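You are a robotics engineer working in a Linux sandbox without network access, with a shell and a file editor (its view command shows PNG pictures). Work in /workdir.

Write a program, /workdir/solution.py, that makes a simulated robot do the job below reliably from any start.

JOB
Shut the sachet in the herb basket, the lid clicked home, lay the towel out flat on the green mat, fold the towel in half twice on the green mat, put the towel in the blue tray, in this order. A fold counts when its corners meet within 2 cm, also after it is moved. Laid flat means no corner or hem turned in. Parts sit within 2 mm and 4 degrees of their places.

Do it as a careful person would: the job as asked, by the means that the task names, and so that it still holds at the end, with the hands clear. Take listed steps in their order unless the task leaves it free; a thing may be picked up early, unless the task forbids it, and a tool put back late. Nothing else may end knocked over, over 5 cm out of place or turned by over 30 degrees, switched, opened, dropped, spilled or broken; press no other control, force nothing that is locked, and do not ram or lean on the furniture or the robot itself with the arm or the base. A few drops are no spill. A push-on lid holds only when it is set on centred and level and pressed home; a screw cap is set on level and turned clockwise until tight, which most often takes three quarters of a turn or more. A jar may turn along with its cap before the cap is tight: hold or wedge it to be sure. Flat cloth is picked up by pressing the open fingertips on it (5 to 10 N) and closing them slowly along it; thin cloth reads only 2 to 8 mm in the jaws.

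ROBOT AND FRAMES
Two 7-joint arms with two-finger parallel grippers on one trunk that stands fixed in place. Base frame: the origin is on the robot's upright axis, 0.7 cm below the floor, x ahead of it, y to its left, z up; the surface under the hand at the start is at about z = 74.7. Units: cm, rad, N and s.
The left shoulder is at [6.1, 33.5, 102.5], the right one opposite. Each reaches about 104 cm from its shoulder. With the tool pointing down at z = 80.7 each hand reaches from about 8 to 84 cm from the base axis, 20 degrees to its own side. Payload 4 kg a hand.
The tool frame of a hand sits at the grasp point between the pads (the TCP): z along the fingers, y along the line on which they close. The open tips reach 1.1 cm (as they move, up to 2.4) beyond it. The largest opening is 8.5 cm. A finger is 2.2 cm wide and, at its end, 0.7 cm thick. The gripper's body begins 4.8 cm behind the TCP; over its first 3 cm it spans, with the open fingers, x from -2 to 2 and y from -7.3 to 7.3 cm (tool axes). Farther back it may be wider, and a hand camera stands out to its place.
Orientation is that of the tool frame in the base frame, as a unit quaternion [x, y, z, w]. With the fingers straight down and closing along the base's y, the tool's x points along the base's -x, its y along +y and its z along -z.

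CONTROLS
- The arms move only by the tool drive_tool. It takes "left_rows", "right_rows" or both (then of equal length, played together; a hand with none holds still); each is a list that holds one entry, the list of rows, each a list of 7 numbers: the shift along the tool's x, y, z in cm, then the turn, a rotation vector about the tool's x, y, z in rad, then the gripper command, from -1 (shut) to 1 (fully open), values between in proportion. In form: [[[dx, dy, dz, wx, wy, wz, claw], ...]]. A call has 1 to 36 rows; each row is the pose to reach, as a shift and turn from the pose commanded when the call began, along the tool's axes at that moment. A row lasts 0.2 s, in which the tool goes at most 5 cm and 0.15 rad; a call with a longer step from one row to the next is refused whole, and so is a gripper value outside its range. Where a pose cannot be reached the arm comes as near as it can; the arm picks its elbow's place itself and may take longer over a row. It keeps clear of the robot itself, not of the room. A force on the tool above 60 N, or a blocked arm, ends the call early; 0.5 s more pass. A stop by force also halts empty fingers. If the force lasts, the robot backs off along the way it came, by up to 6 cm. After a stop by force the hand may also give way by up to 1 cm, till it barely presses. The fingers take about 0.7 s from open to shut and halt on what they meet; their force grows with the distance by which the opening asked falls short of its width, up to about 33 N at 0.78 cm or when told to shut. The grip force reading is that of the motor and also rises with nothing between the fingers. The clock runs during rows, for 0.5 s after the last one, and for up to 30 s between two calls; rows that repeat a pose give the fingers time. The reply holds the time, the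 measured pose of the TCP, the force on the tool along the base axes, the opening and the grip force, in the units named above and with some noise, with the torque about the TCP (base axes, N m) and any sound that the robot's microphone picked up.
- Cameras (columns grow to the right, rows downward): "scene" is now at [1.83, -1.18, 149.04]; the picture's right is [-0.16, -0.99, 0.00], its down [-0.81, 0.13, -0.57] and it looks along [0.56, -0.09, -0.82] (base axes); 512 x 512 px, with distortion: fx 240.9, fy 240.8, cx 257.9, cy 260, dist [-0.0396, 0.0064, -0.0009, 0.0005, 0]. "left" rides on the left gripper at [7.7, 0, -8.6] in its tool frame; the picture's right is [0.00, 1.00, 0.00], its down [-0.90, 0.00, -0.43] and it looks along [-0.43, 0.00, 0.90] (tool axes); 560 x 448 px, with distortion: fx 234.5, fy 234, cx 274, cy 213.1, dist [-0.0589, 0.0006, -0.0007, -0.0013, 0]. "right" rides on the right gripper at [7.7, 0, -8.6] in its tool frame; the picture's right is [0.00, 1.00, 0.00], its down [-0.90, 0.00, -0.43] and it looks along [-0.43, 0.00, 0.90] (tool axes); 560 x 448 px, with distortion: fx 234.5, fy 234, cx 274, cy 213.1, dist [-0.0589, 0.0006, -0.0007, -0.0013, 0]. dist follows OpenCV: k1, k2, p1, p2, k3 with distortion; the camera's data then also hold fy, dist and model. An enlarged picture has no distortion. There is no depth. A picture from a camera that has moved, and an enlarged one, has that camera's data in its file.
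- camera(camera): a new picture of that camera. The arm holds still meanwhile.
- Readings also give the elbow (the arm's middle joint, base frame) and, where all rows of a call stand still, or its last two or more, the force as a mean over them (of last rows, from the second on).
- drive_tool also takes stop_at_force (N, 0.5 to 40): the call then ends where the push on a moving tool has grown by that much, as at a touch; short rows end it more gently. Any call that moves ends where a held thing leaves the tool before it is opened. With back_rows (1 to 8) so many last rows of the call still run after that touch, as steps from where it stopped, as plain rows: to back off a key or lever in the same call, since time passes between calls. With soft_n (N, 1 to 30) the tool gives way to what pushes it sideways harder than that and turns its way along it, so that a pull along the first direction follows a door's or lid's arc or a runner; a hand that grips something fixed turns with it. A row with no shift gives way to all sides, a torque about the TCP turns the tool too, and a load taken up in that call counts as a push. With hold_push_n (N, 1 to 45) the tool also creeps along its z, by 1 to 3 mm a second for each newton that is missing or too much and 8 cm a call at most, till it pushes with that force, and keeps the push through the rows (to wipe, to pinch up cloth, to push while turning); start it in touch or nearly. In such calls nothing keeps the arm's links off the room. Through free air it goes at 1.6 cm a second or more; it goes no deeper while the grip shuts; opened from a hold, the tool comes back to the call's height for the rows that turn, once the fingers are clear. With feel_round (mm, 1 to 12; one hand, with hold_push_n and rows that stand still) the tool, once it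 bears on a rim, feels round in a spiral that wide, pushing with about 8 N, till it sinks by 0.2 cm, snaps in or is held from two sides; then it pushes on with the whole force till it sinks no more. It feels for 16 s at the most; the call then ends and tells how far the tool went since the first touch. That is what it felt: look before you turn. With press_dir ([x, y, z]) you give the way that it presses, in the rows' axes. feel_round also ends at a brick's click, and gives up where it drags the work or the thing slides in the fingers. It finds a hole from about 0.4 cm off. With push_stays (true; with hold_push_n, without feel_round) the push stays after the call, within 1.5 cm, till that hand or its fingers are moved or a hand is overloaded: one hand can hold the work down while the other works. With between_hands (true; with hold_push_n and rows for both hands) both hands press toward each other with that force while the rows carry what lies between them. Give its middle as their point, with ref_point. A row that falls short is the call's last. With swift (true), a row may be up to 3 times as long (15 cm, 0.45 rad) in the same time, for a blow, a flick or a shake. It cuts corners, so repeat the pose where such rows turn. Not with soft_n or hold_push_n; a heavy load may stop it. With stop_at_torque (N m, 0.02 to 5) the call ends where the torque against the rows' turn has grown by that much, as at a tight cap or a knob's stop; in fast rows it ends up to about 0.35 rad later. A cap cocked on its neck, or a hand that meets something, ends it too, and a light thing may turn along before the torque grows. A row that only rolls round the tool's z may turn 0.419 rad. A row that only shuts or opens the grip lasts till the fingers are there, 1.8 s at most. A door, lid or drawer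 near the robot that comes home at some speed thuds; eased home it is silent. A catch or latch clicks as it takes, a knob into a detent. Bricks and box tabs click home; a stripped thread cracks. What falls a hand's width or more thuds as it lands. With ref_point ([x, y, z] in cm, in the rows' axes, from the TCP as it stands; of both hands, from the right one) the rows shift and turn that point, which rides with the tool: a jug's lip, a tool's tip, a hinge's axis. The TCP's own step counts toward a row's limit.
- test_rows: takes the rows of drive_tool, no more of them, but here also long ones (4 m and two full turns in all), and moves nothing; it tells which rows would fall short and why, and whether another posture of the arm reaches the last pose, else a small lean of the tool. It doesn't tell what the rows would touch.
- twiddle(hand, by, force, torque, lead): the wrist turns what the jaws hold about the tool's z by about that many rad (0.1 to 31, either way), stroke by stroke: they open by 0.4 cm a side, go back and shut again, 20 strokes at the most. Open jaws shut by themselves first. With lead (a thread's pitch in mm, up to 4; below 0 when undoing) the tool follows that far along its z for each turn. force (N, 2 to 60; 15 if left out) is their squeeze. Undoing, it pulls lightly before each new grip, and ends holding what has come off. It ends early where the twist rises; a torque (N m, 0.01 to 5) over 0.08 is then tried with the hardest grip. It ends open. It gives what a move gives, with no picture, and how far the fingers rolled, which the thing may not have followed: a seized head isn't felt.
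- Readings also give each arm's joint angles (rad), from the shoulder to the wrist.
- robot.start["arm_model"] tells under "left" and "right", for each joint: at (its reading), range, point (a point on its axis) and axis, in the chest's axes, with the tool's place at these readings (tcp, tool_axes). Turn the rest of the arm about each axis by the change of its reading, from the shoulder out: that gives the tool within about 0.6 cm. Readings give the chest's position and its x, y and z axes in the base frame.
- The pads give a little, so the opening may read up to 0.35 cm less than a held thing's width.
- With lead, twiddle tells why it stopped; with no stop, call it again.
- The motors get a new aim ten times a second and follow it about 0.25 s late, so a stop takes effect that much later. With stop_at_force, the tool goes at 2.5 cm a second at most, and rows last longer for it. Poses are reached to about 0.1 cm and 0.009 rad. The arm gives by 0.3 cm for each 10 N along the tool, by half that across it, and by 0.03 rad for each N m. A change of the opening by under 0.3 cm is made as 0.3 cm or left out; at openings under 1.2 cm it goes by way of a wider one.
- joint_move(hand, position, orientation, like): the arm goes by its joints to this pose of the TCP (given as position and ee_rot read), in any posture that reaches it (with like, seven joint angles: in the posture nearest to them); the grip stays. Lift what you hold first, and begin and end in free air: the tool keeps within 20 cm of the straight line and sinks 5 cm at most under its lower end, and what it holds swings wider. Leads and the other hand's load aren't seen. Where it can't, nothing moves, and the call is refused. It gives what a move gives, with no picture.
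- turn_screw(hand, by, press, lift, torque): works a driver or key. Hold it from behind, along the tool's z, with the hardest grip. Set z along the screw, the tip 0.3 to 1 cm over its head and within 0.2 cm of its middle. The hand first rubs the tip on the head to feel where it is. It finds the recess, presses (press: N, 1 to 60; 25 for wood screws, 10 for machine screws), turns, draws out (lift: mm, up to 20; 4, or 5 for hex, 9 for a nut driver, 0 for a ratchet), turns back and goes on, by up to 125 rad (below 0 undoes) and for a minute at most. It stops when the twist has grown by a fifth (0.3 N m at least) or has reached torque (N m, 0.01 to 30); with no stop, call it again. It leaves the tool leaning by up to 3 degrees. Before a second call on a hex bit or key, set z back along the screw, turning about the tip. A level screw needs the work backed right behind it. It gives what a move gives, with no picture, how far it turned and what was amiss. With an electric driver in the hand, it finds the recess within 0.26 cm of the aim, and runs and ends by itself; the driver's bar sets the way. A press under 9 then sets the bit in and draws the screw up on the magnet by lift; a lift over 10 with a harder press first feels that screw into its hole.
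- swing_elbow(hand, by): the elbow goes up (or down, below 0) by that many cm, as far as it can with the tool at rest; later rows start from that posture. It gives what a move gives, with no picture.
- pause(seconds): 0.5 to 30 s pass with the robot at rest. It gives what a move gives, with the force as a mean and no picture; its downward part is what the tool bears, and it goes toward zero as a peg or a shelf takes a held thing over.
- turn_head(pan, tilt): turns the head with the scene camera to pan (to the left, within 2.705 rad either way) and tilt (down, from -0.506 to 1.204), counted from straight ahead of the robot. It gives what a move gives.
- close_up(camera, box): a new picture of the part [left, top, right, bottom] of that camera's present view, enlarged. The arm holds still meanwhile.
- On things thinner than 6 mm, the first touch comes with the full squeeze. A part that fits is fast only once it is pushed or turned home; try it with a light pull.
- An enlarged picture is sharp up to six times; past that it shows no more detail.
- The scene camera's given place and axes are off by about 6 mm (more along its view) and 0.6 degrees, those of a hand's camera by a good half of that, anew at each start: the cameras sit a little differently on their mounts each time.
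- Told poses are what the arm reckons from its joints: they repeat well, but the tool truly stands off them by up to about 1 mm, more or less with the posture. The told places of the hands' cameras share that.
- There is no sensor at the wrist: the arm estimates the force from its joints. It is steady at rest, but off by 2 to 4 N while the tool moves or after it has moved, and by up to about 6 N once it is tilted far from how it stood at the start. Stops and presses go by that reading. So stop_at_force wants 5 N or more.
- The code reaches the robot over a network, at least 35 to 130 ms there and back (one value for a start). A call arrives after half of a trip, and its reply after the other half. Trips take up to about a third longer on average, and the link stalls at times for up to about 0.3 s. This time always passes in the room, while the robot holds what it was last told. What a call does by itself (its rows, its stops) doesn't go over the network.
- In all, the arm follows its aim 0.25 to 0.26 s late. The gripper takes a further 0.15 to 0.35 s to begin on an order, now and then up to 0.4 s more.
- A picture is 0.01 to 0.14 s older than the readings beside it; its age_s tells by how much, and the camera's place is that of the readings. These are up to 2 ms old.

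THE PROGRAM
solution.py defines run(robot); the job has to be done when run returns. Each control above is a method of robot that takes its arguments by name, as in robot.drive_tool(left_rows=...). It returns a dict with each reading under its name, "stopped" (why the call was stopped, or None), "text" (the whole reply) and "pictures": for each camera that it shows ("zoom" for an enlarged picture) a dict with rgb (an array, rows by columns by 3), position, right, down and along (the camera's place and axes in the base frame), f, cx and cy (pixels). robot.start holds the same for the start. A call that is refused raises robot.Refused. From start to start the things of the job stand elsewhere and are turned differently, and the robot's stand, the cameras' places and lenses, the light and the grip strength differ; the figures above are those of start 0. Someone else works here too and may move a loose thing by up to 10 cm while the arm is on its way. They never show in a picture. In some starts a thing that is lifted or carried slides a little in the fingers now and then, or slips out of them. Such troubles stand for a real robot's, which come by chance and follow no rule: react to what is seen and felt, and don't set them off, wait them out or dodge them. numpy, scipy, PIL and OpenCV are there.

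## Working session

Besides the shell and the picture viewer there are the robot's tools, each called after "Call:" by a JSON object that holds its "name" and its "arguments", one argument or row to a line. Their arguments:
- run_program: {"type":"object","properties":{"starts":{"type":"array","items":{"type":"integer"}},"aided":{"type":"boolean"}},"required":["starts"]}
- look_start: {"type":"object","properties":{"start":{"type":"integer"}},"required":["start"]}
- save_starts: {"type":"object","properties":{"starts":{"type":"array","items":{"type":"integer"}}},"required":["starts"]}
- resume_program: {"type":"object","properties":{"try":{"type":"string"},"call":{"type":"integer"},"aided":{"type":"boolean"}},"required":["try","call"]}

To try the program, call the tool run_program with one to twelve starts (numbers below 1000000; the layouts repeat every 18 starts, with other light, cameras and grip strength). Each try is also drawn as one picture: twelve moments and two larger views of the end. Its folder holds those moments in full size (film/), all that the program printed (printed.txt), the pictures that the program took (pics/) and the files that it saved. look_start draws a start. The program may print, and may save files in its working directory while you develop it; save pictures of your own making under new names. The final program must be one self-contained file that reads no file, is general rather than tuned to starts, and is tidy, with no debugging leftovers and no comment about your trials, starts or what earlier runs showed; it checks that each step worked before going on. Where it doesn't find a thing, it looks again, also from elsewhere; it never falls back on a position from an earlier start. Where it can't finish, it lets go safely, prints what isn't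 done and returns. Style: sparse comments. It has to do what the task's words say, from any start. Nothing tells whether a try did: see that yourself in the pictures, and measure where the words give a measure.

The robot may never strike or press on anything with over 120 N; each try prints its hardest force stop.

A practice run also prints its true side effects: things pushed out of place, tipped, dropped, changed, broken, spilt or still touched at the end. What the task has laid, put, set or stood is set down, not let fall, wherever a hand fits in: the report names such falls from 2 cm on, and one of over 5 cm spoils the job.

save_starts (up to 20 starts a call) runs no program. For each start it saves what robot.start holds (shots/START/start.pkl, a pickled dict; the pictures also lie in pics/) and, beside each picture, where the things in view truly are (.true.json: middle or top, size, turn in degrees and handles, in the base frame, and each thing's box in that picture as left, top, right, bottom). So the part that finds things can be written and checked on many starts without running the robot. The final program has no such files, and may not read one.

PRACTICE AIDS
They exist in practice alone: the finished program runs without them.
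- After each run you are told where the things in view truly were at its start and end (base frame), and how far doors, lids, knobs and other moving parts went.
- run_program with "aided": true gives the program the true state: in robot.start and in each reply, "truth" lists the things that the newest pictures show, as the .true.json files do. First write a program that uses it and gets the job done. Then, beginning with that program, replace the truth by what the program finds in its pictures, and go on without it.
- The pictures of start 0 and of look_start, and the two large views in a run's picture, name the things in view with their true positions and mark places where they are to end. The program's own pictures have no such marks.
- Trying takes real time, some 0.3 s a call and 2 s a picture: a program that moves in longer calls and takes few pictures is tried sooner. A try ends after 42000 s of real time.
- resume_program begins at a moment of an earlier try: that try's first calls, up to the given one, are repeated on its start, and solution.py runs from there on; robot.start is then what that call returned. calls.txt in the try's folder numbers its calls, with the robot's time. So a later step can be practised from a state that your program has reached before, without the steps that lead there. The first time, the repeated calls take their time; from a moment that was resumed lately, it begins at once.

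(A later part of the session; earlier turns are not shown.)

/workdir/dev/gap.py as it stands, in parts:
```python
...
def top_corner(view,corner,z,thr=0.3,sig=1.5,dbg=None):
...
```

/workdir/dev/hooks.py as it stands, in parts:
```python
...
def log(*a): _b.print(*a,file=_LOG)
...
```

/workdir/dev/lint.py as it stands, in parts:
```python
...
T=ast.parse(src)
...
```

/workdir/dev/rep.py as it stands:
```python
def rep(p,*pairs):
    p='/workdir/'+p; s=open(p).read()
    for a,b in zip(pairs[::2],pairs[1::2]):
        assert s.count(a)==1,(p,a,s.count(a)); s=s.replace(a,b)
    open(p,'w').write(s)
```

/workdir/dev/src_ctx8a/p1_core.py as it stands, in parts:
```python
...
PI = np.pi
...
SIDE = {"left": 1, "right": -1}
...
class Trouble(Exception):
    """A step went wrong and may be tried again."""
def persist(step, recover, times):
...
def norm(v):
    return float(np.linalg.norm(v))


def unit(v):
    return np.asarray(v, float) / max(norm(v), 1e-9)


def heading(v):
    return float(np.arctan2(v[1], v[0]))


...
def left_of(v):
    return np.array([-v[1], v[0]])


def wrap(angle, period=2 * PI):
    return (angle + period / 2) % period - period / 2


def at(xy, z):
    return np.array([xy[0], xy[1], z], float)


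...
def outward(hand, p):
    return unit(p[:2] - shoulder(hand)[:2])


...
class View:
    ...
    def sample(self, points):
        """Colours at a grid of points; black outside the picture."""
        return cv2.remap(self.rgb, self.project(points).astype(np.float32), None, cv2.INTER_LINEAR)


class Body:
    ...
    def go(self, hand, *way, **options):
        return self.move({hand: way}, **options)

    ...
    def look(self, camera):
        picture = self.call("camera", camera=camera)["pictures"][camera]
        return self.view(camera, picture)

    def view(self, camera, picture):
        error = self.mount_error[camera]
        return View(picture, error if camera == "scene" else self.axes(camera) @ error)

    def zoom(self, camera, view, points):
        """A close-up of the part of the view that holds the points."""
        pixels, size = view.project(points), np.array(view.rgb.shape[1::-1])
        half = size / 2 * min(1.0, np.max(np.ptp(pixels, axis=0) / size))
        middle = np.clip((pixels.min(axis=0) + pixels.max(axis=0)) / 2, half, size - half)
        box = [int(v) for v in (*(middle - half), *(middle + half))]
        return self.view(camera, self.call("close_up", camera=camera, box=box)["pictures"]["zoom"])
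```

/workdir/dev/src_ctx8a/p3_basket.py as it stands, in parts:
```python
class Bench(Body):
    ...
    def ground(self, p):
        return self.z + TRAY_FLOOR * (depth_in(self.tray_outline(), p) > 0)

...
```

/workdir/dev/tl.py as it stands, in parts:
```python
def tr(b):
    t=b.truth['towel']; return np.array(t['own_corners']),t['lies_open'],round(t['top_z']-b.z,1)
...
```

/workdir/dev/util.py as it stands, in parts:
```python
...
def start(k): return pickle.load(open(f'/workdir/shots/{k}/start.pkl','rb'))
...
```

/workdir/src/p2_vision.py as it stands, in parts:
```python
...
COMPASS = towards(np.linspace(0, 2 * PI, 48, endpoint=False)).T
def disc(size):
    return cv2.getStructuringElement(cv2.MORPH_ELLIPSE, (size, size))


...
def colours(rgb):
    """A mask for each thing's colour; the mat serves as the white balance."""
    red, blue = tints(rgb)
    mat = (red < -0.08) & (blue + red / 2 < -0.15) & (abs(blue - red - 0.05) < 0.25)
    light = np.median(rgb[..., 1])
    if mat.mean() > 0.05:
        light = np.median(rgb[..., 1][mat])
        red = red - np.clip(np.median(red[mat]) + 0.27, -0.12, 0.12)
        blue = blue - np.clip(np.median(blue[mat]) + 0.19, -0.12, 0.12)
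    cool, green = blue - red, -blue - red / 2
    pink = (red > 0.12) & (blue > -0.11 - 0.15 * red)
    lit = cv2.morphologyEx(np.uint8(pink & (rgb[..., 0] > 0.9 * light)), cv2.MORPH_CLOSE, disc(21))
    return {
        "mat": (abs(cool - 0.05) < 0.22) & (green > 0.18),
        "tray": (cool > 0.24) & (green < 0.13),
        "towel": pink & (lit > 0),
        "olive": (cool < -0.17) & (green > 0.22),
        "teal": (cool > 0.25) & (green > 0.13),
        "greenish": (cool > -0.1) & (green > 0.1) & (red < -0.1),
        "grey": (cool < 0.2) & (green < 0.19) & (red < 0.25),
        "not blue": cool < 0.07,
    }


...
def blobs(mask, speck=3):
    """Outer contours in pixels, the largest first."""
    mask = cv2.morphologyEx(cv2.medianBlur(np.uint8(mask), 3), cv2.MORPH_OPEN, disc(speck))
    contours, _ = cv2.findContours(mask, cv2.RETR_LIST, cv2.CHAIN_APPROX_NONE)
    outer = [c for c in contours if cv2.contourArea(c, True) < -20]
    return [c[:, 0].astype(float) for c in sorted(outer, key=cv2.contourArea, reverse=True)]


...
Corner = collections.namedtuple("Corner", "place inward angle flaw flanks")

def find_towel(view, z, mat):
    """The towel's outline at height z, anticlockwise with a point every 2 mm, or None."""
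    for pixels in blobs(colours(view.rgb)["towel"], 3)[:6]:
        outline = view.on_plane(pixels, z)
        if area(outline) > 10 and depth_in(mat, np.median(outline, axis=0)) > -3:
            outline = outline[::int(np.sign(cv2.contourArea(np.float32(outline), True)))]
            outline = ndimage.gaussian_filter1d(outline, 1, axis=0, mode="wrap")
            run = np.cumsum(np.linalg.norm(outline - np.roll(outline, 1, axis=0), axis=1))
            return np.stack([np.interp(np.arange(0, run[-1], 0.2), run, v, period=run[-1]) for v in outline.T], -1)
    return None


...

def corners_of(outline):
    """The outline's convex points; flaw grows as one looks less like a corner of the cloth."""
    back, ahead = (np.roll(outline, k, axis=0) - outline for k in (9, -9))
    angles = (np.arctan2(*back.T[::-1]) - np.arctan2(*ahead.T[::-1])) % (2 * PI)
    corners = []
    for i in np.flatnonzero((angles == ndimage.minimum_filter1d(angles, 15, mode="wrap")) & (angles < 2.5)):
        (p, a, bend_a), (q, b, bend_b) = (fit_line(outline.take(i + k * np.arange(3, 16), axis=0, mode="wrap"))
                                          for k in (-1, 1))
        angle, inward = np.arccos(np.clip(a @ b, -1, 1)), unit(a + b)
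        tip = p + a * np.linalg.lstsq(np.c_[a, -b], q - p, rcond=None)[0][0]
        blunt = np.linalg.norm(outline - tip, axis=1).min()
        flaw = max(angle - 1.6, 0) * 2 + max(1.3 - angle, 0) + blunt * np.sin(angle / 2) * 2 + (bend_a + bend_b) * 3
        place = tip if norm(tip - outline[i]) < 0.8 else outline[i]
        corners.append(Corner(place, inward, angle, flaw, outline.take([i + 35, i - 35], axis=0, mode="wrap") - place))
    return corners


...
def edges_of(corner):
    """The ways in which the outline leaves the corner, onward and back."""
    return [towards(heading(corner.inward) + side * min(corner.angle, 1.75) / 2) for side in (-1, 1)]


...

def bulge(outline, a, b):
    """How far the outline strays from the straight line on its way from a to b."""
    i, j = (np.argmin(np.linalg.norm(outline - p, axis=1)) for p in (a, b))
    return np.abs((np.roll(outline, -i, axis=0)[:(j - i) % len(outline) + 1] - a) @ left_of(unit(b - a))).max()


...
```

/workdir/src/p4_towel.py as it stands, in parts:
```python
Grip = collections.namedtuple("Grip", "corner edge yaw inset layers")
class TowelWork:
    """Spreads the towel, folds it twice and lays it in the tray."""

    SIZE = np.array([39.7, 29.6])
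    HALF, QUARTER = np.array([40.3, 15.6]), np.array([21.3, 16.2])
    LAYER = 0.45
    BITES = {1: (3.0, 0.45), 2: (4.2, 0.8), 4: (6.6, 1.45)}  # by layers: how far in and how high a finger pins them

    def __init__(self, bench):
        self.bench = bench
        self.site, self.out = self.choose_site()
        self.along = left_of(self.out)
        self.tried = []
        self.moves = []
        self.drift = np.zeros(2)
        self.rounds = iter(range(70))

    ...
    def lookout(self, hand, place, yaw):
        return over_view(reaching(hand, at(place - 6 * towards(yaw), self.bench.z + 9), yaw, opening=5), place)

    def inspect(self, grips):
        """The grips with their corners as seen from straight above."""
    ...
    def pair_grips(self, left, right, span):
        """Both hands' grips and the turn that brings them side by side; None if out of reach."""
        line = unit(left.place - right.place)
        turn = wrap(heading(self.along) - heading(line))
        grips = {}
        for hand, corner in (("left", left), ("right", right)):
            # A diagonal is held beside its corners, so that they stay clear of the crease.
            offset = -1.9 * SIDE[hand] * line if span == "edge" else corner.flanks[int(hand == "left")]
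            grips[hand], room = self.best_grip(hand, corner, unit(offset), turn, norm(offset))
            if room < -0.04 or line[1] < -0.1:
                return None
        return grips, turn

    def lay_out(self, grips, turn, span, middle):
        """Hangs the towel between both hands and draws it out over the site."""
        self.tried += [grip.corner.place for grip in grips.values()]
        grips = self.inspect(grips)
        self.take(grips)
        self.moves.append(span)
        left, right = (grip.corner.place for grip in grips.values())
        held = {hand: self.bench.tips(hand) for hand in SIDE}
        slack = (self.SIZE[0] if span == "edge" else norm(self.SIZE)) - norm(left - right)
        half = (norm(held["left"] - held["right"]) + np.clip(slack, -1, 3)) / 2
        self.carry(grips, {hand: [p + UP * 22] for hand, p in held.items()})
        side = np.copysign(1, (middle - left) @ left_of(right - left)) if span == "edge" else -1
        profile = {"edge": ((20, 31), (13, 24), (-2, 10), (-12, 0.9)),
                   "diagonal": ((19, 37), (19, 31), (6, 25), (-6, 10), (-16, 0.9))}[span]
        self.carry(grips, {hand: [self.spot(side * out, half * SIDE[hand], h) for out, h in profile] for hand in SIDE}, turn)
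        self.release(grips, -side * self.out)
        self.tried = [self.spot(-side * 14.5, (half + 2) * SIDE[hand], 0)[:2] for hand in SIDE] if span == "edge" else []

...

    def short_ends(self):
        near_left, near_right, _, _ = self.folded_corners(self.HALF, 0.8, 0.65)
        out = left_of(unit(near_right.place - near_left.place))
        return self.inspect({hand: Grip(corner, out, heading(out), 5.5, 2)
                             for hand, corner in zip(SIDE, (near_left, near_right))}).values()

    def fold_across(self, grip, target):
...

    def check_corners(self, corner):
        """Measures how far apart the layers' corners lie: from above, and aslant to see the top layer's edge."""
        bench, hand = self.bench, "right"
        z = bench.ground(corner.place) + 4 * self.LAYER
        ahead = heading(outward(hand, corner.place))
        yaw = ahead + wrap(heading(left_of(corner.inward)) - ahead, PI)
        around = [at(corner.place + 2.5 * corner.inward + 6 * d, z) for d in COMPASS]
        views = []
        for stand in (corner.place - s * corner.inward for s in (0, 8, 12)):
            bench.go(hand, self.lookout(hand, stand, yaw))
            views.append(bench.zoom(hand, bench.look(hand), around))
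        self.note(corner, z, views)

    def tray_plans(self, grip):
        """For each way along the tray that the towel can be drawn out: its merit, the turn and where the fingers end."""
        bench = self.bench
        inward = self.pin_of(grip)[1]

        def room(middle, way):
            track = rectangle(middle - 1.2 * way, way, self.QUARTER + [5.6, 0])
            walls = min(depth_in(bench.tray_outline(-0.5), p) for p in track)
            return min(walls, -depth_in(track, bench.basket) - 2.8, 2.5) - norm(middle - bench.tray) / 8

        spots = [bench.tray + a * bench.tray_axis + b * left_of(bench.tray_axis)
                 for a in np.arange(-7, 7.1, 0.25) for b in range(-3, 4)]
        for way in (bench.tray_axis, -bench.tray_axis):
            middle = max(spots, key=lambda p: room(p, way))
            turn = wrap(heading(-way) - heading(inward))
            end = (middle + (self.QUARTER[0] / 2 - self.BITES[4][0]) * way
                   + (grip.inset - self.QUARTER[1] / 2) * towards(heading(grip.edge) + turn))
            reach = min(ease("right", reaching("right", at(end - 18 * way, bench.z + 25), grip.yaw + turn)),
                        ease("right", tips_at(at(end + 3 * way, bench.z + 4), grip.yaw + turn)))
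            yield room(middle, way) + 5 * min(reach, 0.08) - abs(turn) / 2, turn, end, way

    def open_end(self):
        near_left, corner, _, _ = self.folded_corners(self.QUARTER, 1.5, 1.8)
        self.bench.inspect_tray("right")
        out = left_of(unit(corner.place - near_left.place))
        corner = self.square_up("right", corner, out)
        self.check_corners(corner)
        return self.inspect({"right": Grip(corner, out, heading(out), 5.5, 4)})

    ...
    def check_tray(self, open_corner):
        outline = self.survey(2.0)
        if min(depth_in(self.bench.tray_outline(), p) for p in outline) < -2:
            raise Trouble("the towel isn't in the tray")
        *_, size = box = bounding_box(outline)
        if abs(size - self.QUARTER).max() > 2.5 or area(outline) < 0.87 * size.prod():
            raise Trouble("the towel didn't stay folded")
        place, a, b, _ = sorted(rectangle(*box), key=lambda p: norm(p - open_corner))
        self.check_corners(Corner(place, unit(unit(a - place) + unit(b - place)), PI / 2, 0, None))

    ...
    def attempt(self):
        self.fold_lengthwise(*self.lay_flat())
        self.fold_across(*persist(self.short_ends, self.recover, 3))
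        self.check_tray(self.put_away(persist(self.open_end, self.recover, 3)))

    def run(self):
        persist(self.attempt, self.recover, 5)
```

View /workdir/pics/m.png

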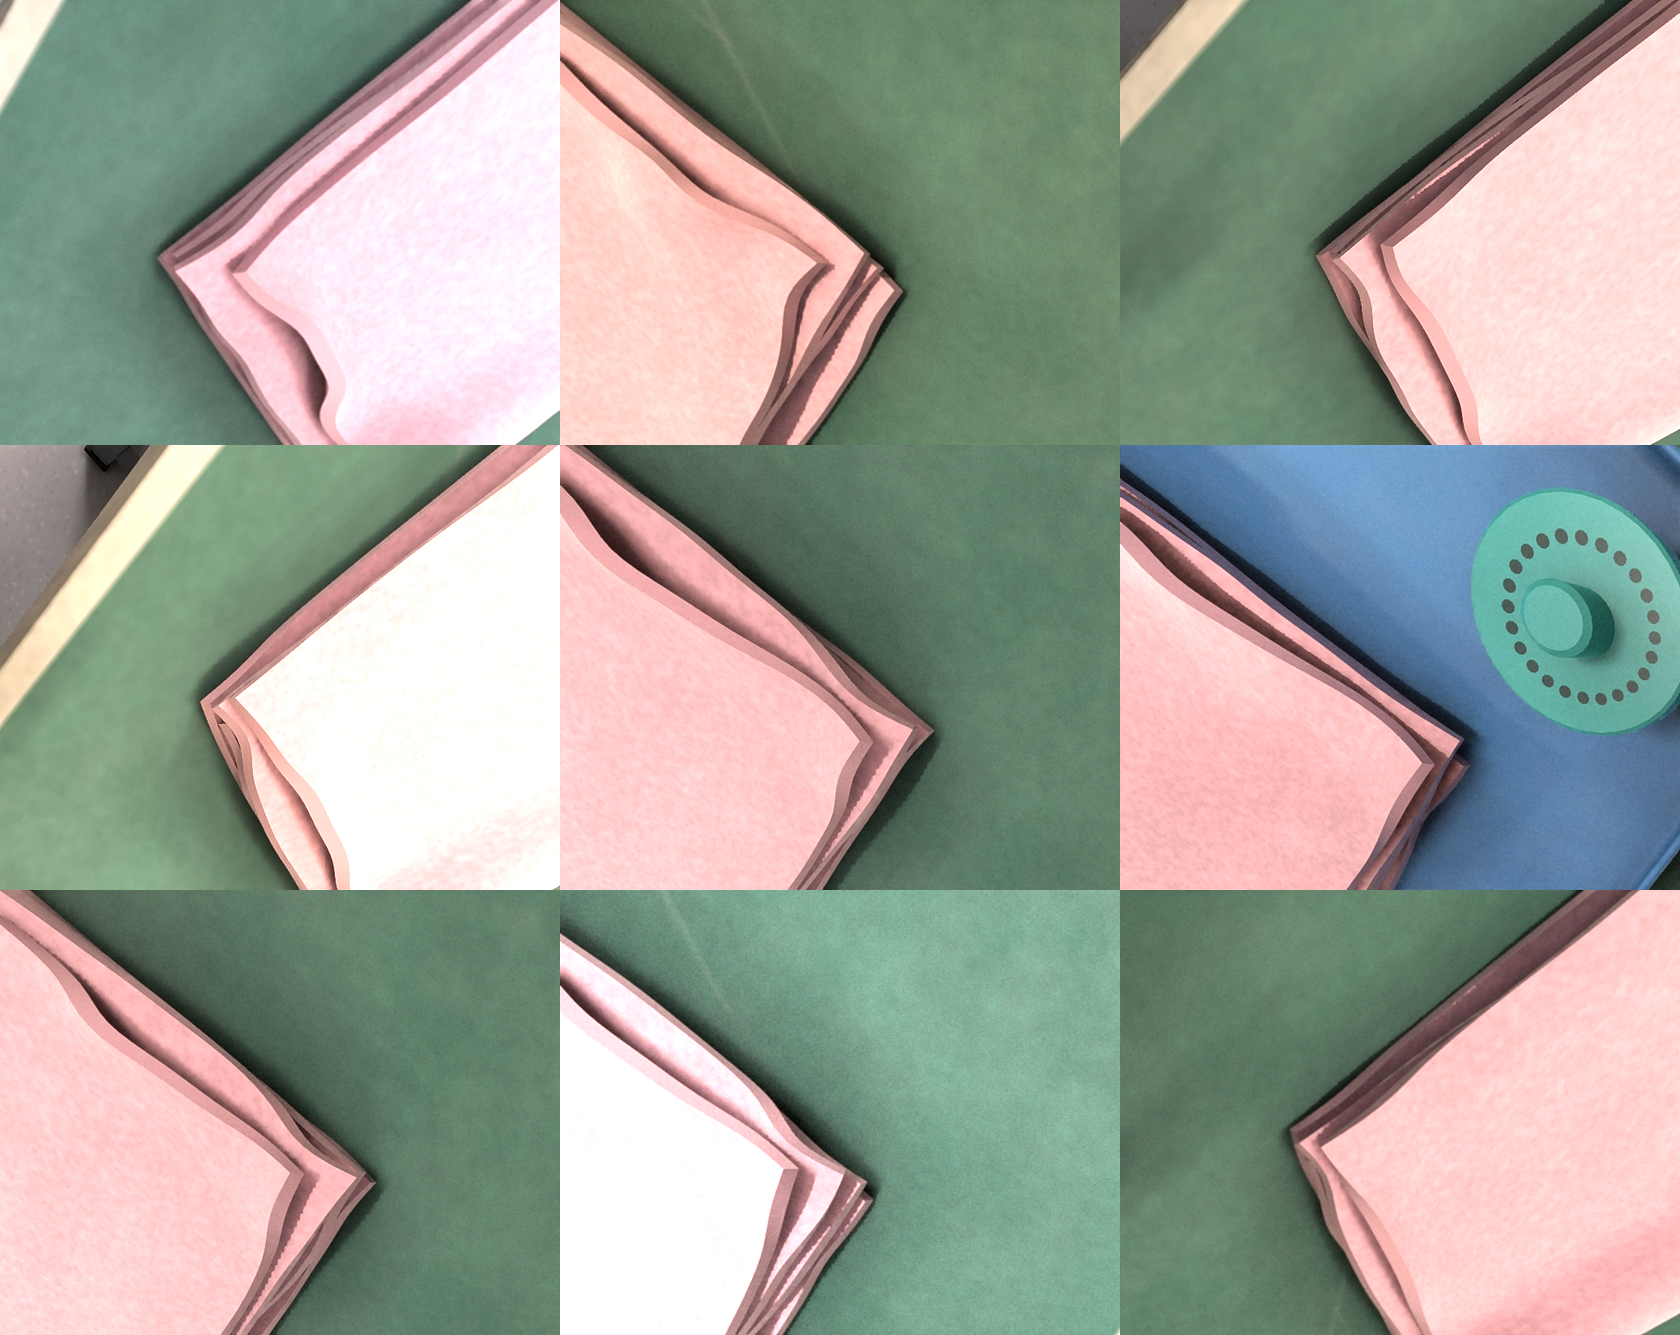

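```bash
cd /workdir && PYTHONPATH=dev python3 - <<'E'
from rep import rep
rep('src/p2_vision.py',
'''        "towel": pink & (lit > 0),
''','''        "pink": pink,
        "towel": pink & (lit > 0),
''',
'def find_towel(view, z, mat):','def find_towel(view, z, mat, mask="towel"):',
'blobs(colours(view.rgb)["towel"], 3)','blobs(colours(view.rgb)[mask], 3)',
'''def corners_of(outline):
    """The outline's convex points; flaw grows as one looks less like a corner of the cloth."""
    back, ahead = (np.roll(outline, k, axis=0) - outline for k in (9, -9))
    angles = (np.arctan2(*back.T[::-1]) - np.arctan2(*ahead.T[::-1])) % (2 * PI)
    corners = []
    for i in np.flatnonzero((angles == ndimage.minimum_filter1d(angles, 15, mode="wrap")) & (angles < 2.5)):
''','''def convex_points(outline, span):
    """Indices of the points at which the outline turns sharply within span points either way."""
    back, ahead = (np.roll(outline, k, axis=0) - outline for k in (span, -span))
    angles = (np.arctan2(*back.T[::-1]) - np.arctan2(*ahead.T[::-1])) % (2 * PI)
    return np.flatnonzero((angles == ndimage.minimum_filter1d(angles, 5 * span // 3, mode="wrap")) & (angles < 2.5))


def corners_of(outline):
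    """The outline's corners; flaw grows as one looks less like a corner of the cloth."""
    corners = []
    for i in convex_points(outline, 9):
''',
'''def bulge(outline, a, b):''','''def top_corner(view, corner, z):
    """Where the top layer's corner shows at height z in a slanting view, in which its edges look darker."""
    steps = np.arange(-2.5, 5.5, 0.04)
    onward, back = (at(edge, 0) for edge in edges_of(corner))
    grid = at(corner.place, z) + steps[:, None, None] * onward + steps[:, None] * back
    slope = ndimage.gaussian_gradient_magnitude(np.log(view.sample(grid)[..., 0] + 6.0), 2)
    even = slope < max(0.014, 3.5 * np.median(slope[-30:, -30:]))
    faces, _ = ndimage.label(ndimage.binary_opening(even, disc(7)))
    face = grid[faces == np.bincount(faces[-30:, -30:].ravel()).argmax(), :2]
    return face[np.argmin(face @ corner.inward)] - 0.37 * corner.inward


def layer_corners(overhead, slanting, corner, z, mat):
    """The places of those corners of a stack of layers that show in an overhead and two slanting views."""
    outline = find_towel(overhead, z - 0.7, mat, "pink")
    places = [] if outline is None else [p for p in outline[convex_points(outline, 2)] if norm(p - corner.place) < 3.5]
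    p, q = seen = [top_corner(view, corner, z) for view in slanting]
    u, v = ((view.origin[:2] - s) / (view.origin[2] - z) for view, s in zip(slanting, seen))
    rise = (q - p) @ (u - v) / norm(u - v) ** 2
    if -1 < rise < 2.5 and norm(q - p - rise * (u - v)) < 0.3:
        places.append(p + rise * u)
    return places


def bulge(outline, a, b):''')
s=open('/workdir/src/p4_towel.py').read()
old=s[s.index('    def check_corners(self'):s.index('    def tray_plans')]
rep('src/p4_towel.py',old,'',
'''    def short_ends(self):''','''    def check_corners(self, hand, corner, layers):
        """Measures how far apart the layers' corners lie."""
        bench = self.bench
        z = bench.ground(corner.place) + layers * self.LAYER + 0.4
        ahead = heading(outward(hand, corner.place))
        yaw = ahead + wrap(heading(left_of(corner.inward)) - ahead, PI)
        around = [at(corner.place + 3 * corner.inward + 6 * d, z) for d in COMPASS]
        views = []
        for aside in (0, 6.5, 12):
            bench.go(hand, self.lookout(hand, corner.place - aside * corner.inward, yaw))
            views.append(bench.zoom(hand, bench.look(hand), around))
        places = layer_corners(views[0], views[1:], corner, z, bench.mat)
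        if any(norm(a - b) > self.CORNER_GAP for a, b in itertools.combinations(places, 2)):
            raise Trouble("the towel's corners don't meet")

    def short_ends(self):''',
'''        return self.inspect({hand: Grip(corner, out, heading(out), 5.5, 2)
                             for hand, corner in zip(SIDE, (near_left, near_right))}).values()
''','''        grips = self.inspect({hand: Grip(corner, out, heading(out), 5.5, 2)
                              for hand, corner in zip(SIDE, (near_left, near_right))})
        for hand, grip in grips.items():
            self.check_corners(hand, grip.corner, 2)
        return grips.values()
''',
'self.check_corners(corner)','self.check_corners("right", corner, 4)',
'self.check_corners(Corner(place, unit(unit(a - place) + unit(b - place)), PI / 2, 0, None))',
'self.check_corners("right", Corner(place, unit(unit(a - place) + unit(b - place)), PI / 2, 0, None), 4)',
'''    LAYER = 0.45
''','''    LAYER = 0.45
    CORNER_GAP = 1.8
    EDGE_INSET = 4.5  # a pinch leaves a crease, which would curl a corner up
''',
'-1.9 * SIDE[hand] * line','-self.EDGE_INSET * SIDE[hand] * line',
'(half + 2) * SIDE[hand]','20 * SIDE[hand]',
'persist(self.attempt, self.recover, 5)','persist(self.attempt, self.recover, 8)',
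'persist(self.short_ends, self.recover, 3)','persist(self.short_ends, self.recover, 2)',
'persist(self.open_end, self.recover, 3)','persist(self.open_end, self.recover, 2)')
E
cat > dev/t12.py <<'E'
import pickle
_W=[None,0,None]
def _cc(w,hand,corner,layers): _W[0]=w; _W[1]+=1; _W[2]=(hand,layers)
around(TowelWork,'check_corners',_cc)
_lc=layer_corners
def layer_corners(over,sl,corner,z,mat):
    P=_lc(over,sl,corner,z,mat); w,n,(hand,layers)=_W
    C=tr(w.bench)[0][w.K][[0,1,2,3] if layers==4 else [3,0] if hand=='left' else [2,1]]
    pickle.dump(dict(place=corner.place,inward=corner.inward,z=z,C=C,mat=mat,views=[v.__dict__ for v in [over,*sl]]),open(f'note{n}.pkl','wb'))
    log('>> G%s%d %.1f/%.1f/%.1f'%(hand[0],layers,max([0]+[norm(a-b) for a in P for b in P]),max(norm((a-b)[:2]) for a in C for b in C),max(norm(a-b) for a in C for b in C)))
    return P
LIMIT=9000
E
cat > dev/t13.py <<'E'
def _pick(w):
    TowelWork.EDGE_INSET=(4.2,5.5)[int(round(w.bench.robot.start['left_position'][0]*100))%2]; log('>> inset',w.EDGE_INSET)
around(TowelWork,'run',_pick)
TowelWork.CORNER_GAP=2.6
E
dev/mk.sh dev/tl.py dev/t1.py dev/t12.py dev/t13.py
```

```text
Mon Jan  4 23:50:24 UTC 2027
```

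Call:
{"name": "run_program", "arguments": {
  "starts": [84,87,88,89,90,91,92,93,94,95,96,97],
  "aided": true
}}

```text
start 84: the program ran to its end; ended at 450 s after 244 calls; force stops 0; side effects: none; picture: runs/073_start84/film.png
truly, at the start (base frame, cm): herb sachet middle [56.0, -35.3, 75.1], turned -88.0 degrees; basket lid middle [55.6, -27.5, 74.8], turned -88.0 degrees; towel middle [43.4, 17.4, 75.3], its own corners [[55.0, 16.8, 73.4], [48.9, 9.2, 73.4], [47.0, 11.0, 75.5], [42.7, 30.1, 73.4]], 27% lying open; green mat top [60.1, -7.9, 73.1], turned -88.0 degrees; return tray top [43.0, -35.5, 73.5], turned -88.0 degrees; blue tray middle [43.0, -35.5, 74.8], turned -88.0 degrees; herb basket middle [56.5, -42.7, 75.7], turned -88.0 degrees
truly, at the end (base frame, cm): basket lid middle [56.6, -42.8, 78.5], turned -88.0 degrees; towel middle [39.3, -34.0, 74.7], its own corners [[48.7, -40.4, 76.0], [49.3, -40.3, 74.5], [49.4, -40.1, 73.9], [48.0, -40.2, 73.8]], 26% lying open; green mat top [60.1, -7.9, 73.1], turned -88.0 degrees; return tray top [43.0, -35.5, 73.5], turned -88.0 degrees; blue tray middle [43.0, -35.5, 74.8], turned -88.0 degrees; herb basket middle [56.6, -42.8, 75.7], turned -89.0 degrees
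#45 t=76.3 | R [56.73, -42.85, 80.76] F[-2.4, -1.56, 16.87] o=1.59 g=21.9 heard: snap
#132 t=278.6 | L [69.72, 25.37, 76.44] F[-0.4, 0.4, 0.9] o=0.43 g=22.5 | R [66.31, -8.62, 76.45] F[1.4, -1.5, -0.9] o=0.0 g=15.8 stopped in row 30 (right hand): the held thing left the tool
a move ended early: stopped in row 30 (right hand): the held thing left the tool; the commanded pose is now the measured one; trying again
real 1953

start 87: the program ran to its end; ended at 442 s after 255 calls; force stops 0; side effects: none; picture: runs/073_start87/film.png
truly, at the start (base frame, cm): herb sachet middle [35.4, -50.6, 75.3], turned 122.0 degrees; basket lid middle [39.7, -57.1, 75.1], turned 122.0 degrees; towel middle [50.2, 9.6, 75.4], its own corners [[61.2, 8.2, 73.6], [55.7, 1.6, 73.6], [52.6, 2.2, 74.9], [49.3, 23.2, 73.6]], 27% lying open; green mat top [62.4, -17.6, 73.3], turned -92.0 degrees; return tray top [46.6, -44.0, 73.7], turned 122.0 degrees; blue tray middle [46.6, -44.0, 75.1], turned 122.0 degrees; herb basket middle [31.3, -44.4, 75.9], turned 122.0 degrees
truly, at the end (base frame, cm): basket lid middle [31.4, -44.4, 78.7], turned 122.0 degrees; towel middle [50.1, -44.1, 74.9], its own corners [[38.1, -43.8, 74.2], [39.3, -43.3, 74.0], [38.9, -44.2, 75.7], [38.1, -43.5, 74.9]], 26% lying open; green mat top [62.4, -17.6, 73.3], turned -92.0 degrees; return tray top [46.6, -44.0, 73.7], turned 122.0 degrees; herb basket middle [31.4, -44.4, 75.9], turned 122.0 degrees; blue tray middle [46.6, -44.0, 75.1], turned 122.0 degrees
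#45 t=75.8 | R [31.49, -44.36, 81.05] F[-2.19, 0.79, 19.69] o=1.59 g=35.5 heard: snap
the towel isn't in the fingers; trying again
the towel isn't in the fingers; trying again
real 1785

start 88: the program ran to its end; ended at 367 s after 204 calls; force stops 0; side effects: none; picture: runs/073_start88/film.png
truly, at the start (base frame, cm): herb sachet middle [72.4, -42.7, 76.5], turned -99.0 degrees; basket lid middle [73.4, -34.9, 76.3], turned -99.0 degrees; towel middle [41.6, 22.2, 76.8], its own corners [[52.9, 23.0, 75.4], [48.4, 14.9, 74.8], [45.6, 15.9, 76.5], [39.1, 34.5, 75.2]], 26% lying open; green mat top [68.4, -7.0, 74.5], turned -81.0 degrees; return tray top [59.6, -40.4, 74.9], turned -99.0 degrees
truly, at the end (base frame, cm): basket lid middle [71.6, -50.0, 79.9], turned -99.0 degrees; towel middle [56.0, -37.7, 76.1], its own corners [[64.5, -45.2, 77.2], [64.5, -46.4, 76.2], [64.9, -45.6, 75.2], [63.3, -45.4, 75.2]], 26% lying open; green mat top [68.4, -7.0, 74.5], turned -81.0 degrees; return tray top [59.6, -40.4, 74.9], turned -99.0 degrees; blue tray middle [59.6, -40.4, 76.3], turned -99.0 degrees
#45 t=76.0 | R [71.65, -50.02, 82.17] F[-3.29, 0.09, 16.72] o=1.58 g=24.9 heard: snap
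real 1418

start 89: the program ran to its end; ended at 397 s after 207 calls; force stops 0; side effects: none; picture: runs/073_start89/film.png
truly, at the start (base frame, cm): herb sachet middle [58.0, -36.5, 76.8], turned -94.0 degrees; basket lid middle [58.3, -28.7, 76.5], turned -94.0 degrees; towel middle [49.4, 24.0, 76.9], its own corners [[59.6, 21.3, 75.1], [54.1, 15.3, 75.1], [52.5, 17.2, 78.2], [48.8, 38.1, 75.0]], 27% lying open; green mat top [65.0, -9.7, 74.8], turned -94.0 degrees; return tray top [45.0, -35.3, 75.2], turned -94.0 degrees; blue tray middle [45.0, -35.3, 76.5], turned -94.0 degrees; herb basket middle [57.6, -43.9, 77.4], turned -94.0 degrees
truly, at the end (base frame, cm): basket lid middle [58.3, -44.1, 80.1], turned -94.0 degrees; towel middle [42.4, -33.2, 76.3], its own corners [[51.1, -40.9, 77.4], [51.7, -40.6, 76.3], [51.8, -40.3, 75.8], [50.4, -40.5, 75.4]], 26% lying open; green mat top [65.0, -9.7, 74.8], turned -94.0 degrees; return tray top [45.1, -35.3, 75.2], turned -94.0 degrees; blue tray middle [45.1, -35.3, 76.5], turned -94.0 degrees; herb basket middle [58.3, -44.1, 77.4], turned -92.0 degrees
#46 t=92.0 | R [57.79, -43.97, 82.51] F[-0.59, 0.1, 8.68] o=1.6 g=28.5 the right tool went since the first touch: [0.07, 0.07, 0.02]
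#47 t=94.1 | R [58.1, -44.06, 82.27] F[-9.67, 2.2, 36.24] o=1.6 g=29.2 heard: snap
real 1435

start 90: the program ran to its end; ended at 649 s after 332 calls; force stops 0; side effects: none; picture: runs/073_start90/film.png
truly, at the start (base frame, cm): herb sachet middle [60.9, -36.9, 76.0], turned -93.0 degrees; basket lid middle [61.1, -29.1, 75.8], turned -93.0 degrees; towel middle [52.4, 12.3, 76.4], its own corners [[62.6, 17.8, 77.0], [58.8, 6.2, 74.3], [58.5, 8.3, 74.9], [40.7, 23.3, 74.3]], 26% lying open; green mat top [67.2, -9.8, 74.0], turned -93.0 degrees; return tray top [48.0, -36.0, 74.4], turned -93.0 degrees; blue tray middle [48.0, -36.0, 75.8], turned -93.0 degrees; herb basket middle [60.8, -44.3, 76.6], turned -93.0 degrees
truly, at the end (base frame, cm): basket lid middle [61.4, -44.5, 79.4], turned -93.0 degrees; towel middle [44.4, -33.8, 75.6], its own corners [[53.4, -41.6, 74.8], [52.2, -41.7, 74.7], [52.9, -41.1, 76.7], [53.4, -41.2, 75.4]], 26% lying open; green mat top [67.2, -9.8, 74.0], turned -93.0 degrees; return tray top [48.0, -36.0, 74.4], turned -93.0 degrees; blue tray middle [48.0, -36.0, 75.8], turned -93.0 degrees; herb basket middle [61.4, -44.5, 76.6], turned -90.0 degrees
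#47 t=87.2 | R [60.92, -44.37, 82.03] F[-0.01, -0.21, 8.02] o=1.59 g=33.7 the right tool went since the first touch: [0.06, 0.02, -0.01]
#48 t=89.4 | R [61.19, -44.42, 81.65] F[-7.19, 0.16, 34.54] o=1.59 g=33.4 heard: snap
#186 t=398.9 | L [42.11, 22.87, 78.23] F[2.1, 0.1, -1.5] o=5.01 g=0.0 | R [37.19, -6.9, 77.26] F[-0.2, -1.7, 1.0] o=5.16 g=0.1 right hand out of reach, approached as far as the arm can: row 1 (row 1: joint 4 at its end (1 is at the shoulder); short by 0.3 cm and 0.14 rad)
#189 t=403.4 | L [42.07, 22.83, 85.3] F[1.6, 0.3, -0.9] o=5.01 g=0.1 | R [37.3, -6.71, 82.03] F[0.3, -0.5, -0.5] o=5.04 g=0.1 right hand out of reach, approached as far as the arm can: row 2 (row 2: joint 4 at its end (1 is at the shoulder); short by 2.9 cm and 0.035 rad)
drive_tool was refused: row 1 steps farther than a row can; nothing moved; trying again
real 2762

start 91: the program ran to its end; ended at 474 s after 245 calls; force stops 0; side effects: none; picture: runs/073_start91/film.png
truly, at the start (base frame, cm): herb sachet middle [33.9, -28.2, 75.7], turned 101.0 degrees; basket lid middle [35.7, -35.8, 75.5], turned 101.0 degrees; towel middle [43.0, 25.1, 75.8], its own corners [[53.8, 22.5, 74.1], [47.9, 16.4, 74.0], [45.1, 18.1, 75.6], [43.7, 36.5, 74.0]], 27% lying open; green mat top [61.9, -2.5, 73.7], turned -92.0 degrees; return tray top [46.7, -25.9, 74.1], turned 101.0 degrees; herb basket middle [32.3, -21.0, 76.3], turned 101.0 degrees; blue tray middle [46.7, -25.9, 75.5], turned 101.0 degrees
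truly, at the end (base frame, cm): basket lid middle [32.6, -21.0, 79.1], turned 101.0 degrees; towel middle [50.6, -26.9, 75.3], its own corners [[39.1, -22.8, 74.7], [40.2, -22.7, 74.4], [40.5, -23.7, 76.5], [39.1, -23.2, 75.2]], 26% lying open; green mat top [61.9, -2.5, 73.7], turned -92.0 degrees; return tray top [46.7, -25.9, 74.1], turned 101.0 degrees; herb basket middle [32.6, -21.0, 76.3], turned 103.0 degrees; blue tray middle [46.7, -25.9, 75.5], turned 101.0 degrees; pump head middle [54.6, -80.0, 80.5], turned -92.0 degrees
the sachet isn't in the fingers; trying again
#56 t=106.2 | R [32.54, -20.82, 81.51] F[0.02, -0.36, 8.04] o=1.55 g=24.8 the right tool went since the first touch: [0.07, -0.04, 0.03]
#57 t=108.4 | R [32.61, -20.79, 81.26] F[-5.16, -0.87, 39.22] o=1.55 g=24.8 heard: snap
real 1826

start 92: the program ran to its end; ended at 724 s after 375 calls; force stops 0; side effects: none; picture: runs/073_start92/film.png
truly, at the start (base frame, cm): herb sachet middle [55.7, -39.2, 75.7], turned -91.0 degrees; basket lid middle [55.6, -31.4, 75.5], turned -91.0 degrees; towel middle [41.4, 19.9, 75.9], its own corners [[53.0, 18.3, 74.1], [46.6, 11.0, 74.0], [43.9, 13.1, 76.5], [40.5, 34.1, 74.0]], 27% lying open; green mat top [61.2, -12.0, 73.7], turned -91.0 degrees; return tray top [42.7, -38.6, 74.1], turned -91.0 degrees; herb basket middle [55.7, -46.6, 76.3], turned -91.0 degrees; blue tray middle [42.7, -38.6, 75.5], turned -91.0 degrees
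truly, at the end (base frame, cm): basket lid middle [55.8, -46.7, 79.1], turned -90.0 degrees; towel middle [38.7, -36.6, 75.3], its own corners [[48.5, -43.2, 75.2], [48.2, -43.1, 76.3], [47.2, -43.0, 74.4], [48.7, -43.0, 74.4]], 26% lying open; green mat top [61.2, -12.0, 73.7], turned -91.0 degrees; return tray top [42.7, -38.7, 74.1], turned -91.0 degrees; blue tray middle [42.7, -38.7, 75.5], turned -91.0 degrees; herb basket middle [55.8, -46.7, 76.3], turned -90.0 degrees
#45 t=75.3 | R [55.54, -46.65, 81.62] F[-1.34, 0.45, 9.32] o=1.6 g=39.3 the right tool went since the first touch: [-0.12, -0.03, -0.28] heard: snap stopped in row 8 (right hand): it sank and bears again, or is held from two sides
the towel isn't in the fingers; trying again
real 2790

start 93: the program ran to its end; ended at 386 s after 228 calls; force stops 0; side effects: none; picture: runs/073_start93/film.png
truly, at the start (base frame, cm): herb sachet middle [73.7, -30.9, 75.1], turned -76.0 degrees; basket lid middle [71.6, -23.4, 74.8], turned -76.0 degrees; towel middle [51.8, 21.3, 75.3], its own corners [[63.2, 22.2, 73.4], [58.4, 14.3, 73.4], [55.8, 15.3, 75.0], [49.5, 33.4, 73.4]], 27% lying open; green mat top [71.9, -3.2, 73.1], turned -76.0 degrees; return tray top [61.0, -33.8, 73.5], turned -76.0 degrees
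truly, at the end (base frame, cm): basket lid middle [75.9, -38.1, 78.4], turned -76.0 degrees; towel middle [58.5, -30.1, 74.7], its own corners [[48.1, -26.8, 75.7], [47.2, -25.9, 74.6], [47.4, -26.2, 74.1], [48.2, -27.0, 73.8]], 26% lying open; green mat top [71.9, -3.2, 73.1], turned -76.0 degrees; return tray top [61.0, -33.8, 73.5], turned -76.0 degrees; blue tray middle [61.0, -33.8, 74.8], turned -76.0 degrees
the sachet isn't in the fingers; trying again
#55 t=84.6 | R [75.84, -38.14, 80.89] F[-2.26, -0.58, 17.06] o=1.6 g=33.1 heard: snap
real 1602

start 94: the program ran to its end; ended at 745 s after 372 calls; force stops 0; side effects: none; picture: runs/073_start94/film.png
truly, at the start (base frame, cm): herb sachet middle [60.4, -33.5, 75.2], turned -103.0 degrees; basket lid middle [62.0, -25.9, 74.9], turned -103.0 degrees; towel middle [59.0, 21.9, 75.4], its own corners [[70.1, 23.7, 75.5], [65.2, 14.4, 73.5], [65.2, 15.7, 74.0], [53.0, 33.9, 73.4]], 25% lying open; green mat top [71.5, -8.1, 73.2], turned -103.0 degrees; return tray top [47.8, -30.3, 73.6], turned -103.0 degrees; blue tray middle [47.8, -30.3, 74.9], turned -103.0 degrees; herb basket middle [58.9, -40.8, 75.8], turned -103.0 degrees
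truly, at the end (base frame, cm): basket lid middle [59.1, -40.8, 78.5], turned -103.0 degrees; towel middle [44.2, -27.3, 74.8], its own corners [[52.8, -35.6, 75.0], [52.6, -35.6, 75.8], [51.5, -34.8, 73.9], [53.2, -34.8, 73.8]], 26% lying open; green mat top [71.5, -8.1, 73.2], turned -103.0 degrees; return tray top [47.8, -30.3, 73.6], turned -103.0 degrees; blue tray middle [47.8, -30.3, 74.9], turned -103.0 degrees; herb basket middle [59.1, -40.8, 75.8], turned -103.0 degrees; knurled nut middle [50.7, -78.8, 82.3], turned -103.0 degrees; pump head middle [49.7, -82.9, 80.0], turned -103.0 degrees
#45 t=78.1 | R [58.85, -40.7, 80.97] F[-5.1, 0.83, 18.14] o=1.58 g=42.5 heard: snap
the towel isn't folded evenly; trying again
the towel isn't folded evenly; trying again
the towel isn't in the fingers; trying again
real 3137

start 95: the program ran to its end; ended at 638 s after 368 calls; force stops 0; side effects: none; picture: runs/073_start95/film.png
truly, at the start (base frame, cm): herb sachet middle [65.0, -36.1, 76.7], turned -7.0 degrees; basket lid middle [57.3, -35.3, 76.4], turned -7.0 degrees; towel middle [41.6, 4.1, 77.0], its own corners [[51.3, 8.1, 75.7], [48.9, -1.1, 75.0], [48.0, 0.7, 77.7], [35.2, 16.4, 75.3]], 24% lying open; green mat top [70.6, -17.7, 74.7], turned -76.0 degrees; return tray top [63.2, -48.9, 75.1], turned -7.0 degrees; blue tray middle [63.2, -48.9, 76.4], turned -7.0 degrees; herb basket middle [72.4, -36.8, 77.3], turned -7.0 degrees
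truly, at the end (base frame, cm): basket lid middle [73.0, -36.7, 80.1], turned -9.0 degrees; towel middle [59.2, -50.2, 76.3], its own corners [[52.0, -58.7, 76.6], [51.0, -58.4, 76.9], [51.3, -58.1, 75.4], [50.8, -59.1, 75.8]], 26% lying open; green mat top [70.6, -17.7, 74.7], turned -76.0 degrees; return tray top [63.2, -48.9, 75.1], turned -7.0 degrees; blue tray middle [63.2, -48.9, 76.4], turned -7.0 degrees
#45 t=87.4 | R [72.44, -36.93, 82.68] F[-0.49, -0.42, 8.07] o=1.61 g=21.1 the right tool went since the first touch: [-0.05, 0.02, -0.04]
#46 t=89.6 | R [72.82, -36.92, 82.25] F[-6.32, -0.52, 32.18] o=1.61 g=21.1 heard: snap
#92 t=191.7 | L [69.69, 17.86, 77.95] F[-1.7, 1.1, -0.1] o=0.0 g=16.6 | R [66.14, -17.0, 77.93] F[-0.9, 0.0, 1.7] o=0.35 g=5.4 stopped in row 30 (left hand): the held thing left the tool
a move ended early: stopped in row 30 (left hand): the held thing left the tool; the commanded pose is now the measured one; trying again
the towel's corners don't meet; trying again
the towel's corners don't meet; trying again
real 2394

start 96: the program ran to its end; ended at 572 s after 302 calls; force stops 0; side effects: none; picture: runs/073_start96/film.png
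truly, at the start (base frame, cm): herb sachet middle [46.9, -44.9, 75.6], turned 143.0 degrees; basket lid middle [53.3, -49.4, 75.4], turned 143.0 degrees; towel middle [44.7, 14.6, 75.8], its own corners [[56.0, 16.6, 74.0], [50.7, 7.1, 73.9], [49.8, 9.5, 77.0], [41.0, 28.4, 73.9]], 27% lying open; green mat top [67.0, -8.7, 73.6], turned -84.0 degrees; return tray top [54.8, -34.6, 74.0], turned 143.0 degrees; herb basket middle [40.8, -40.6, 76.2], turned 143.0 degrees; blue tray middle [54.8, -34.6, 75.4], turned 143.0 degrees
truly, at the end (base frame, cm): basket lid middle [40.8, -40.7, 79.0], turned 141.0 degrees; towel middle [58.2, -33.8, 75.3], its own corners [[46.8, -36.9, 74.4], [47.7, -36.0, 74.3], [46.8, -36.2, 76.3], [47.1, -37.0, 75.1]], 26% lying open; green mat top [67.0, -8.7, 73.6], turned -84.0 degrees; return tray top [54.9, -34.6, 74.0], turned 143.0 degrees; herb basket middle [40.8, -40.7, 76.2], turned 143.0 degrees; blue tray middle [54.9, -34.6, 75.4], turned 143.0 degrees
#45 t=74.5 | R [40.82, -40.55, 81.6] F[-2.8, 1.71, 19.39] o=1.55 g=37.8 heard: snap
real 2435

start 97: the program ran to its end; ended at 367 s after 205 calls; force stops 0; side effects: none; picture: runs/073_start97/film.png
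truly, at the start (base frame, cm): herb sachet middle [67.3, -38.3, 76.0], turned -97.0 degrees; basket lid middle [68.0, -30.5, 75.7], turned -97.0 degrees; towel middle [52.1, 21.5, 76.2], its own corners [[63.2, 23.1, 74.3], [58.0, 14.1, 74.3], [57.4, 16.6, 78.9], [47.1, 34.4, 74.3]], 26% lying open; green mat top [67.0, -8.7, 74.0], turned -85.0 degrees; return tray top [54.4, -36.5, 74.4], turned -97.0 degrees; knurled nut middle [69.4, -82.4, 83.1], turned -85.0 degrees; pump head middle [69.8, -86.5, 80.8], turned -85.0 degrees; knurled nut middle [70.8, -89.1, 83.1], turned -85.0 degrees; herb basket middle [66.6, -45.7, 76.6], turned -97.0 degrees; blue tray middle [54.4, -36.5, 75.7], turned -97.0 degrees
truly, at the end (base frame, cm): basket lid middle [67.4, -45.9, 79.3], turned -96.0 degrees; towel middle [50.9, -34.8, 75.5], its own corners [[59.5, -41.1, 76.8], [61.1, -41.5, 75.5], [61.0, -41.1, 75.0], [60.1, -40.8, 74.6]], 25% lying open; green mat top [67.0, -8.7, 74.0], turned -85.0 degrees; return tray top [54.4, -36.5, 74.4], turned -97.0 degrees; blue tray middle [54.4, -36.5, 75.7], turned -97.0 degrees; herb basket middle [67.4, -45.9, 76.6], turned -95.0 degrees
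#46 t=90.4 | R [66.78, -45.72, 81.93] F[-1.03, -0.14, 8.43] o=1.61 g=32.1 the right tool went since the first touch: [0.05, -0.01, 0.03]
#47 t=92.6 | R [67.16, -45.8, 81.51] F[-8.69, 1.6, 33.44] o=1.61 g=31.8 heard: snap
real 1477
```

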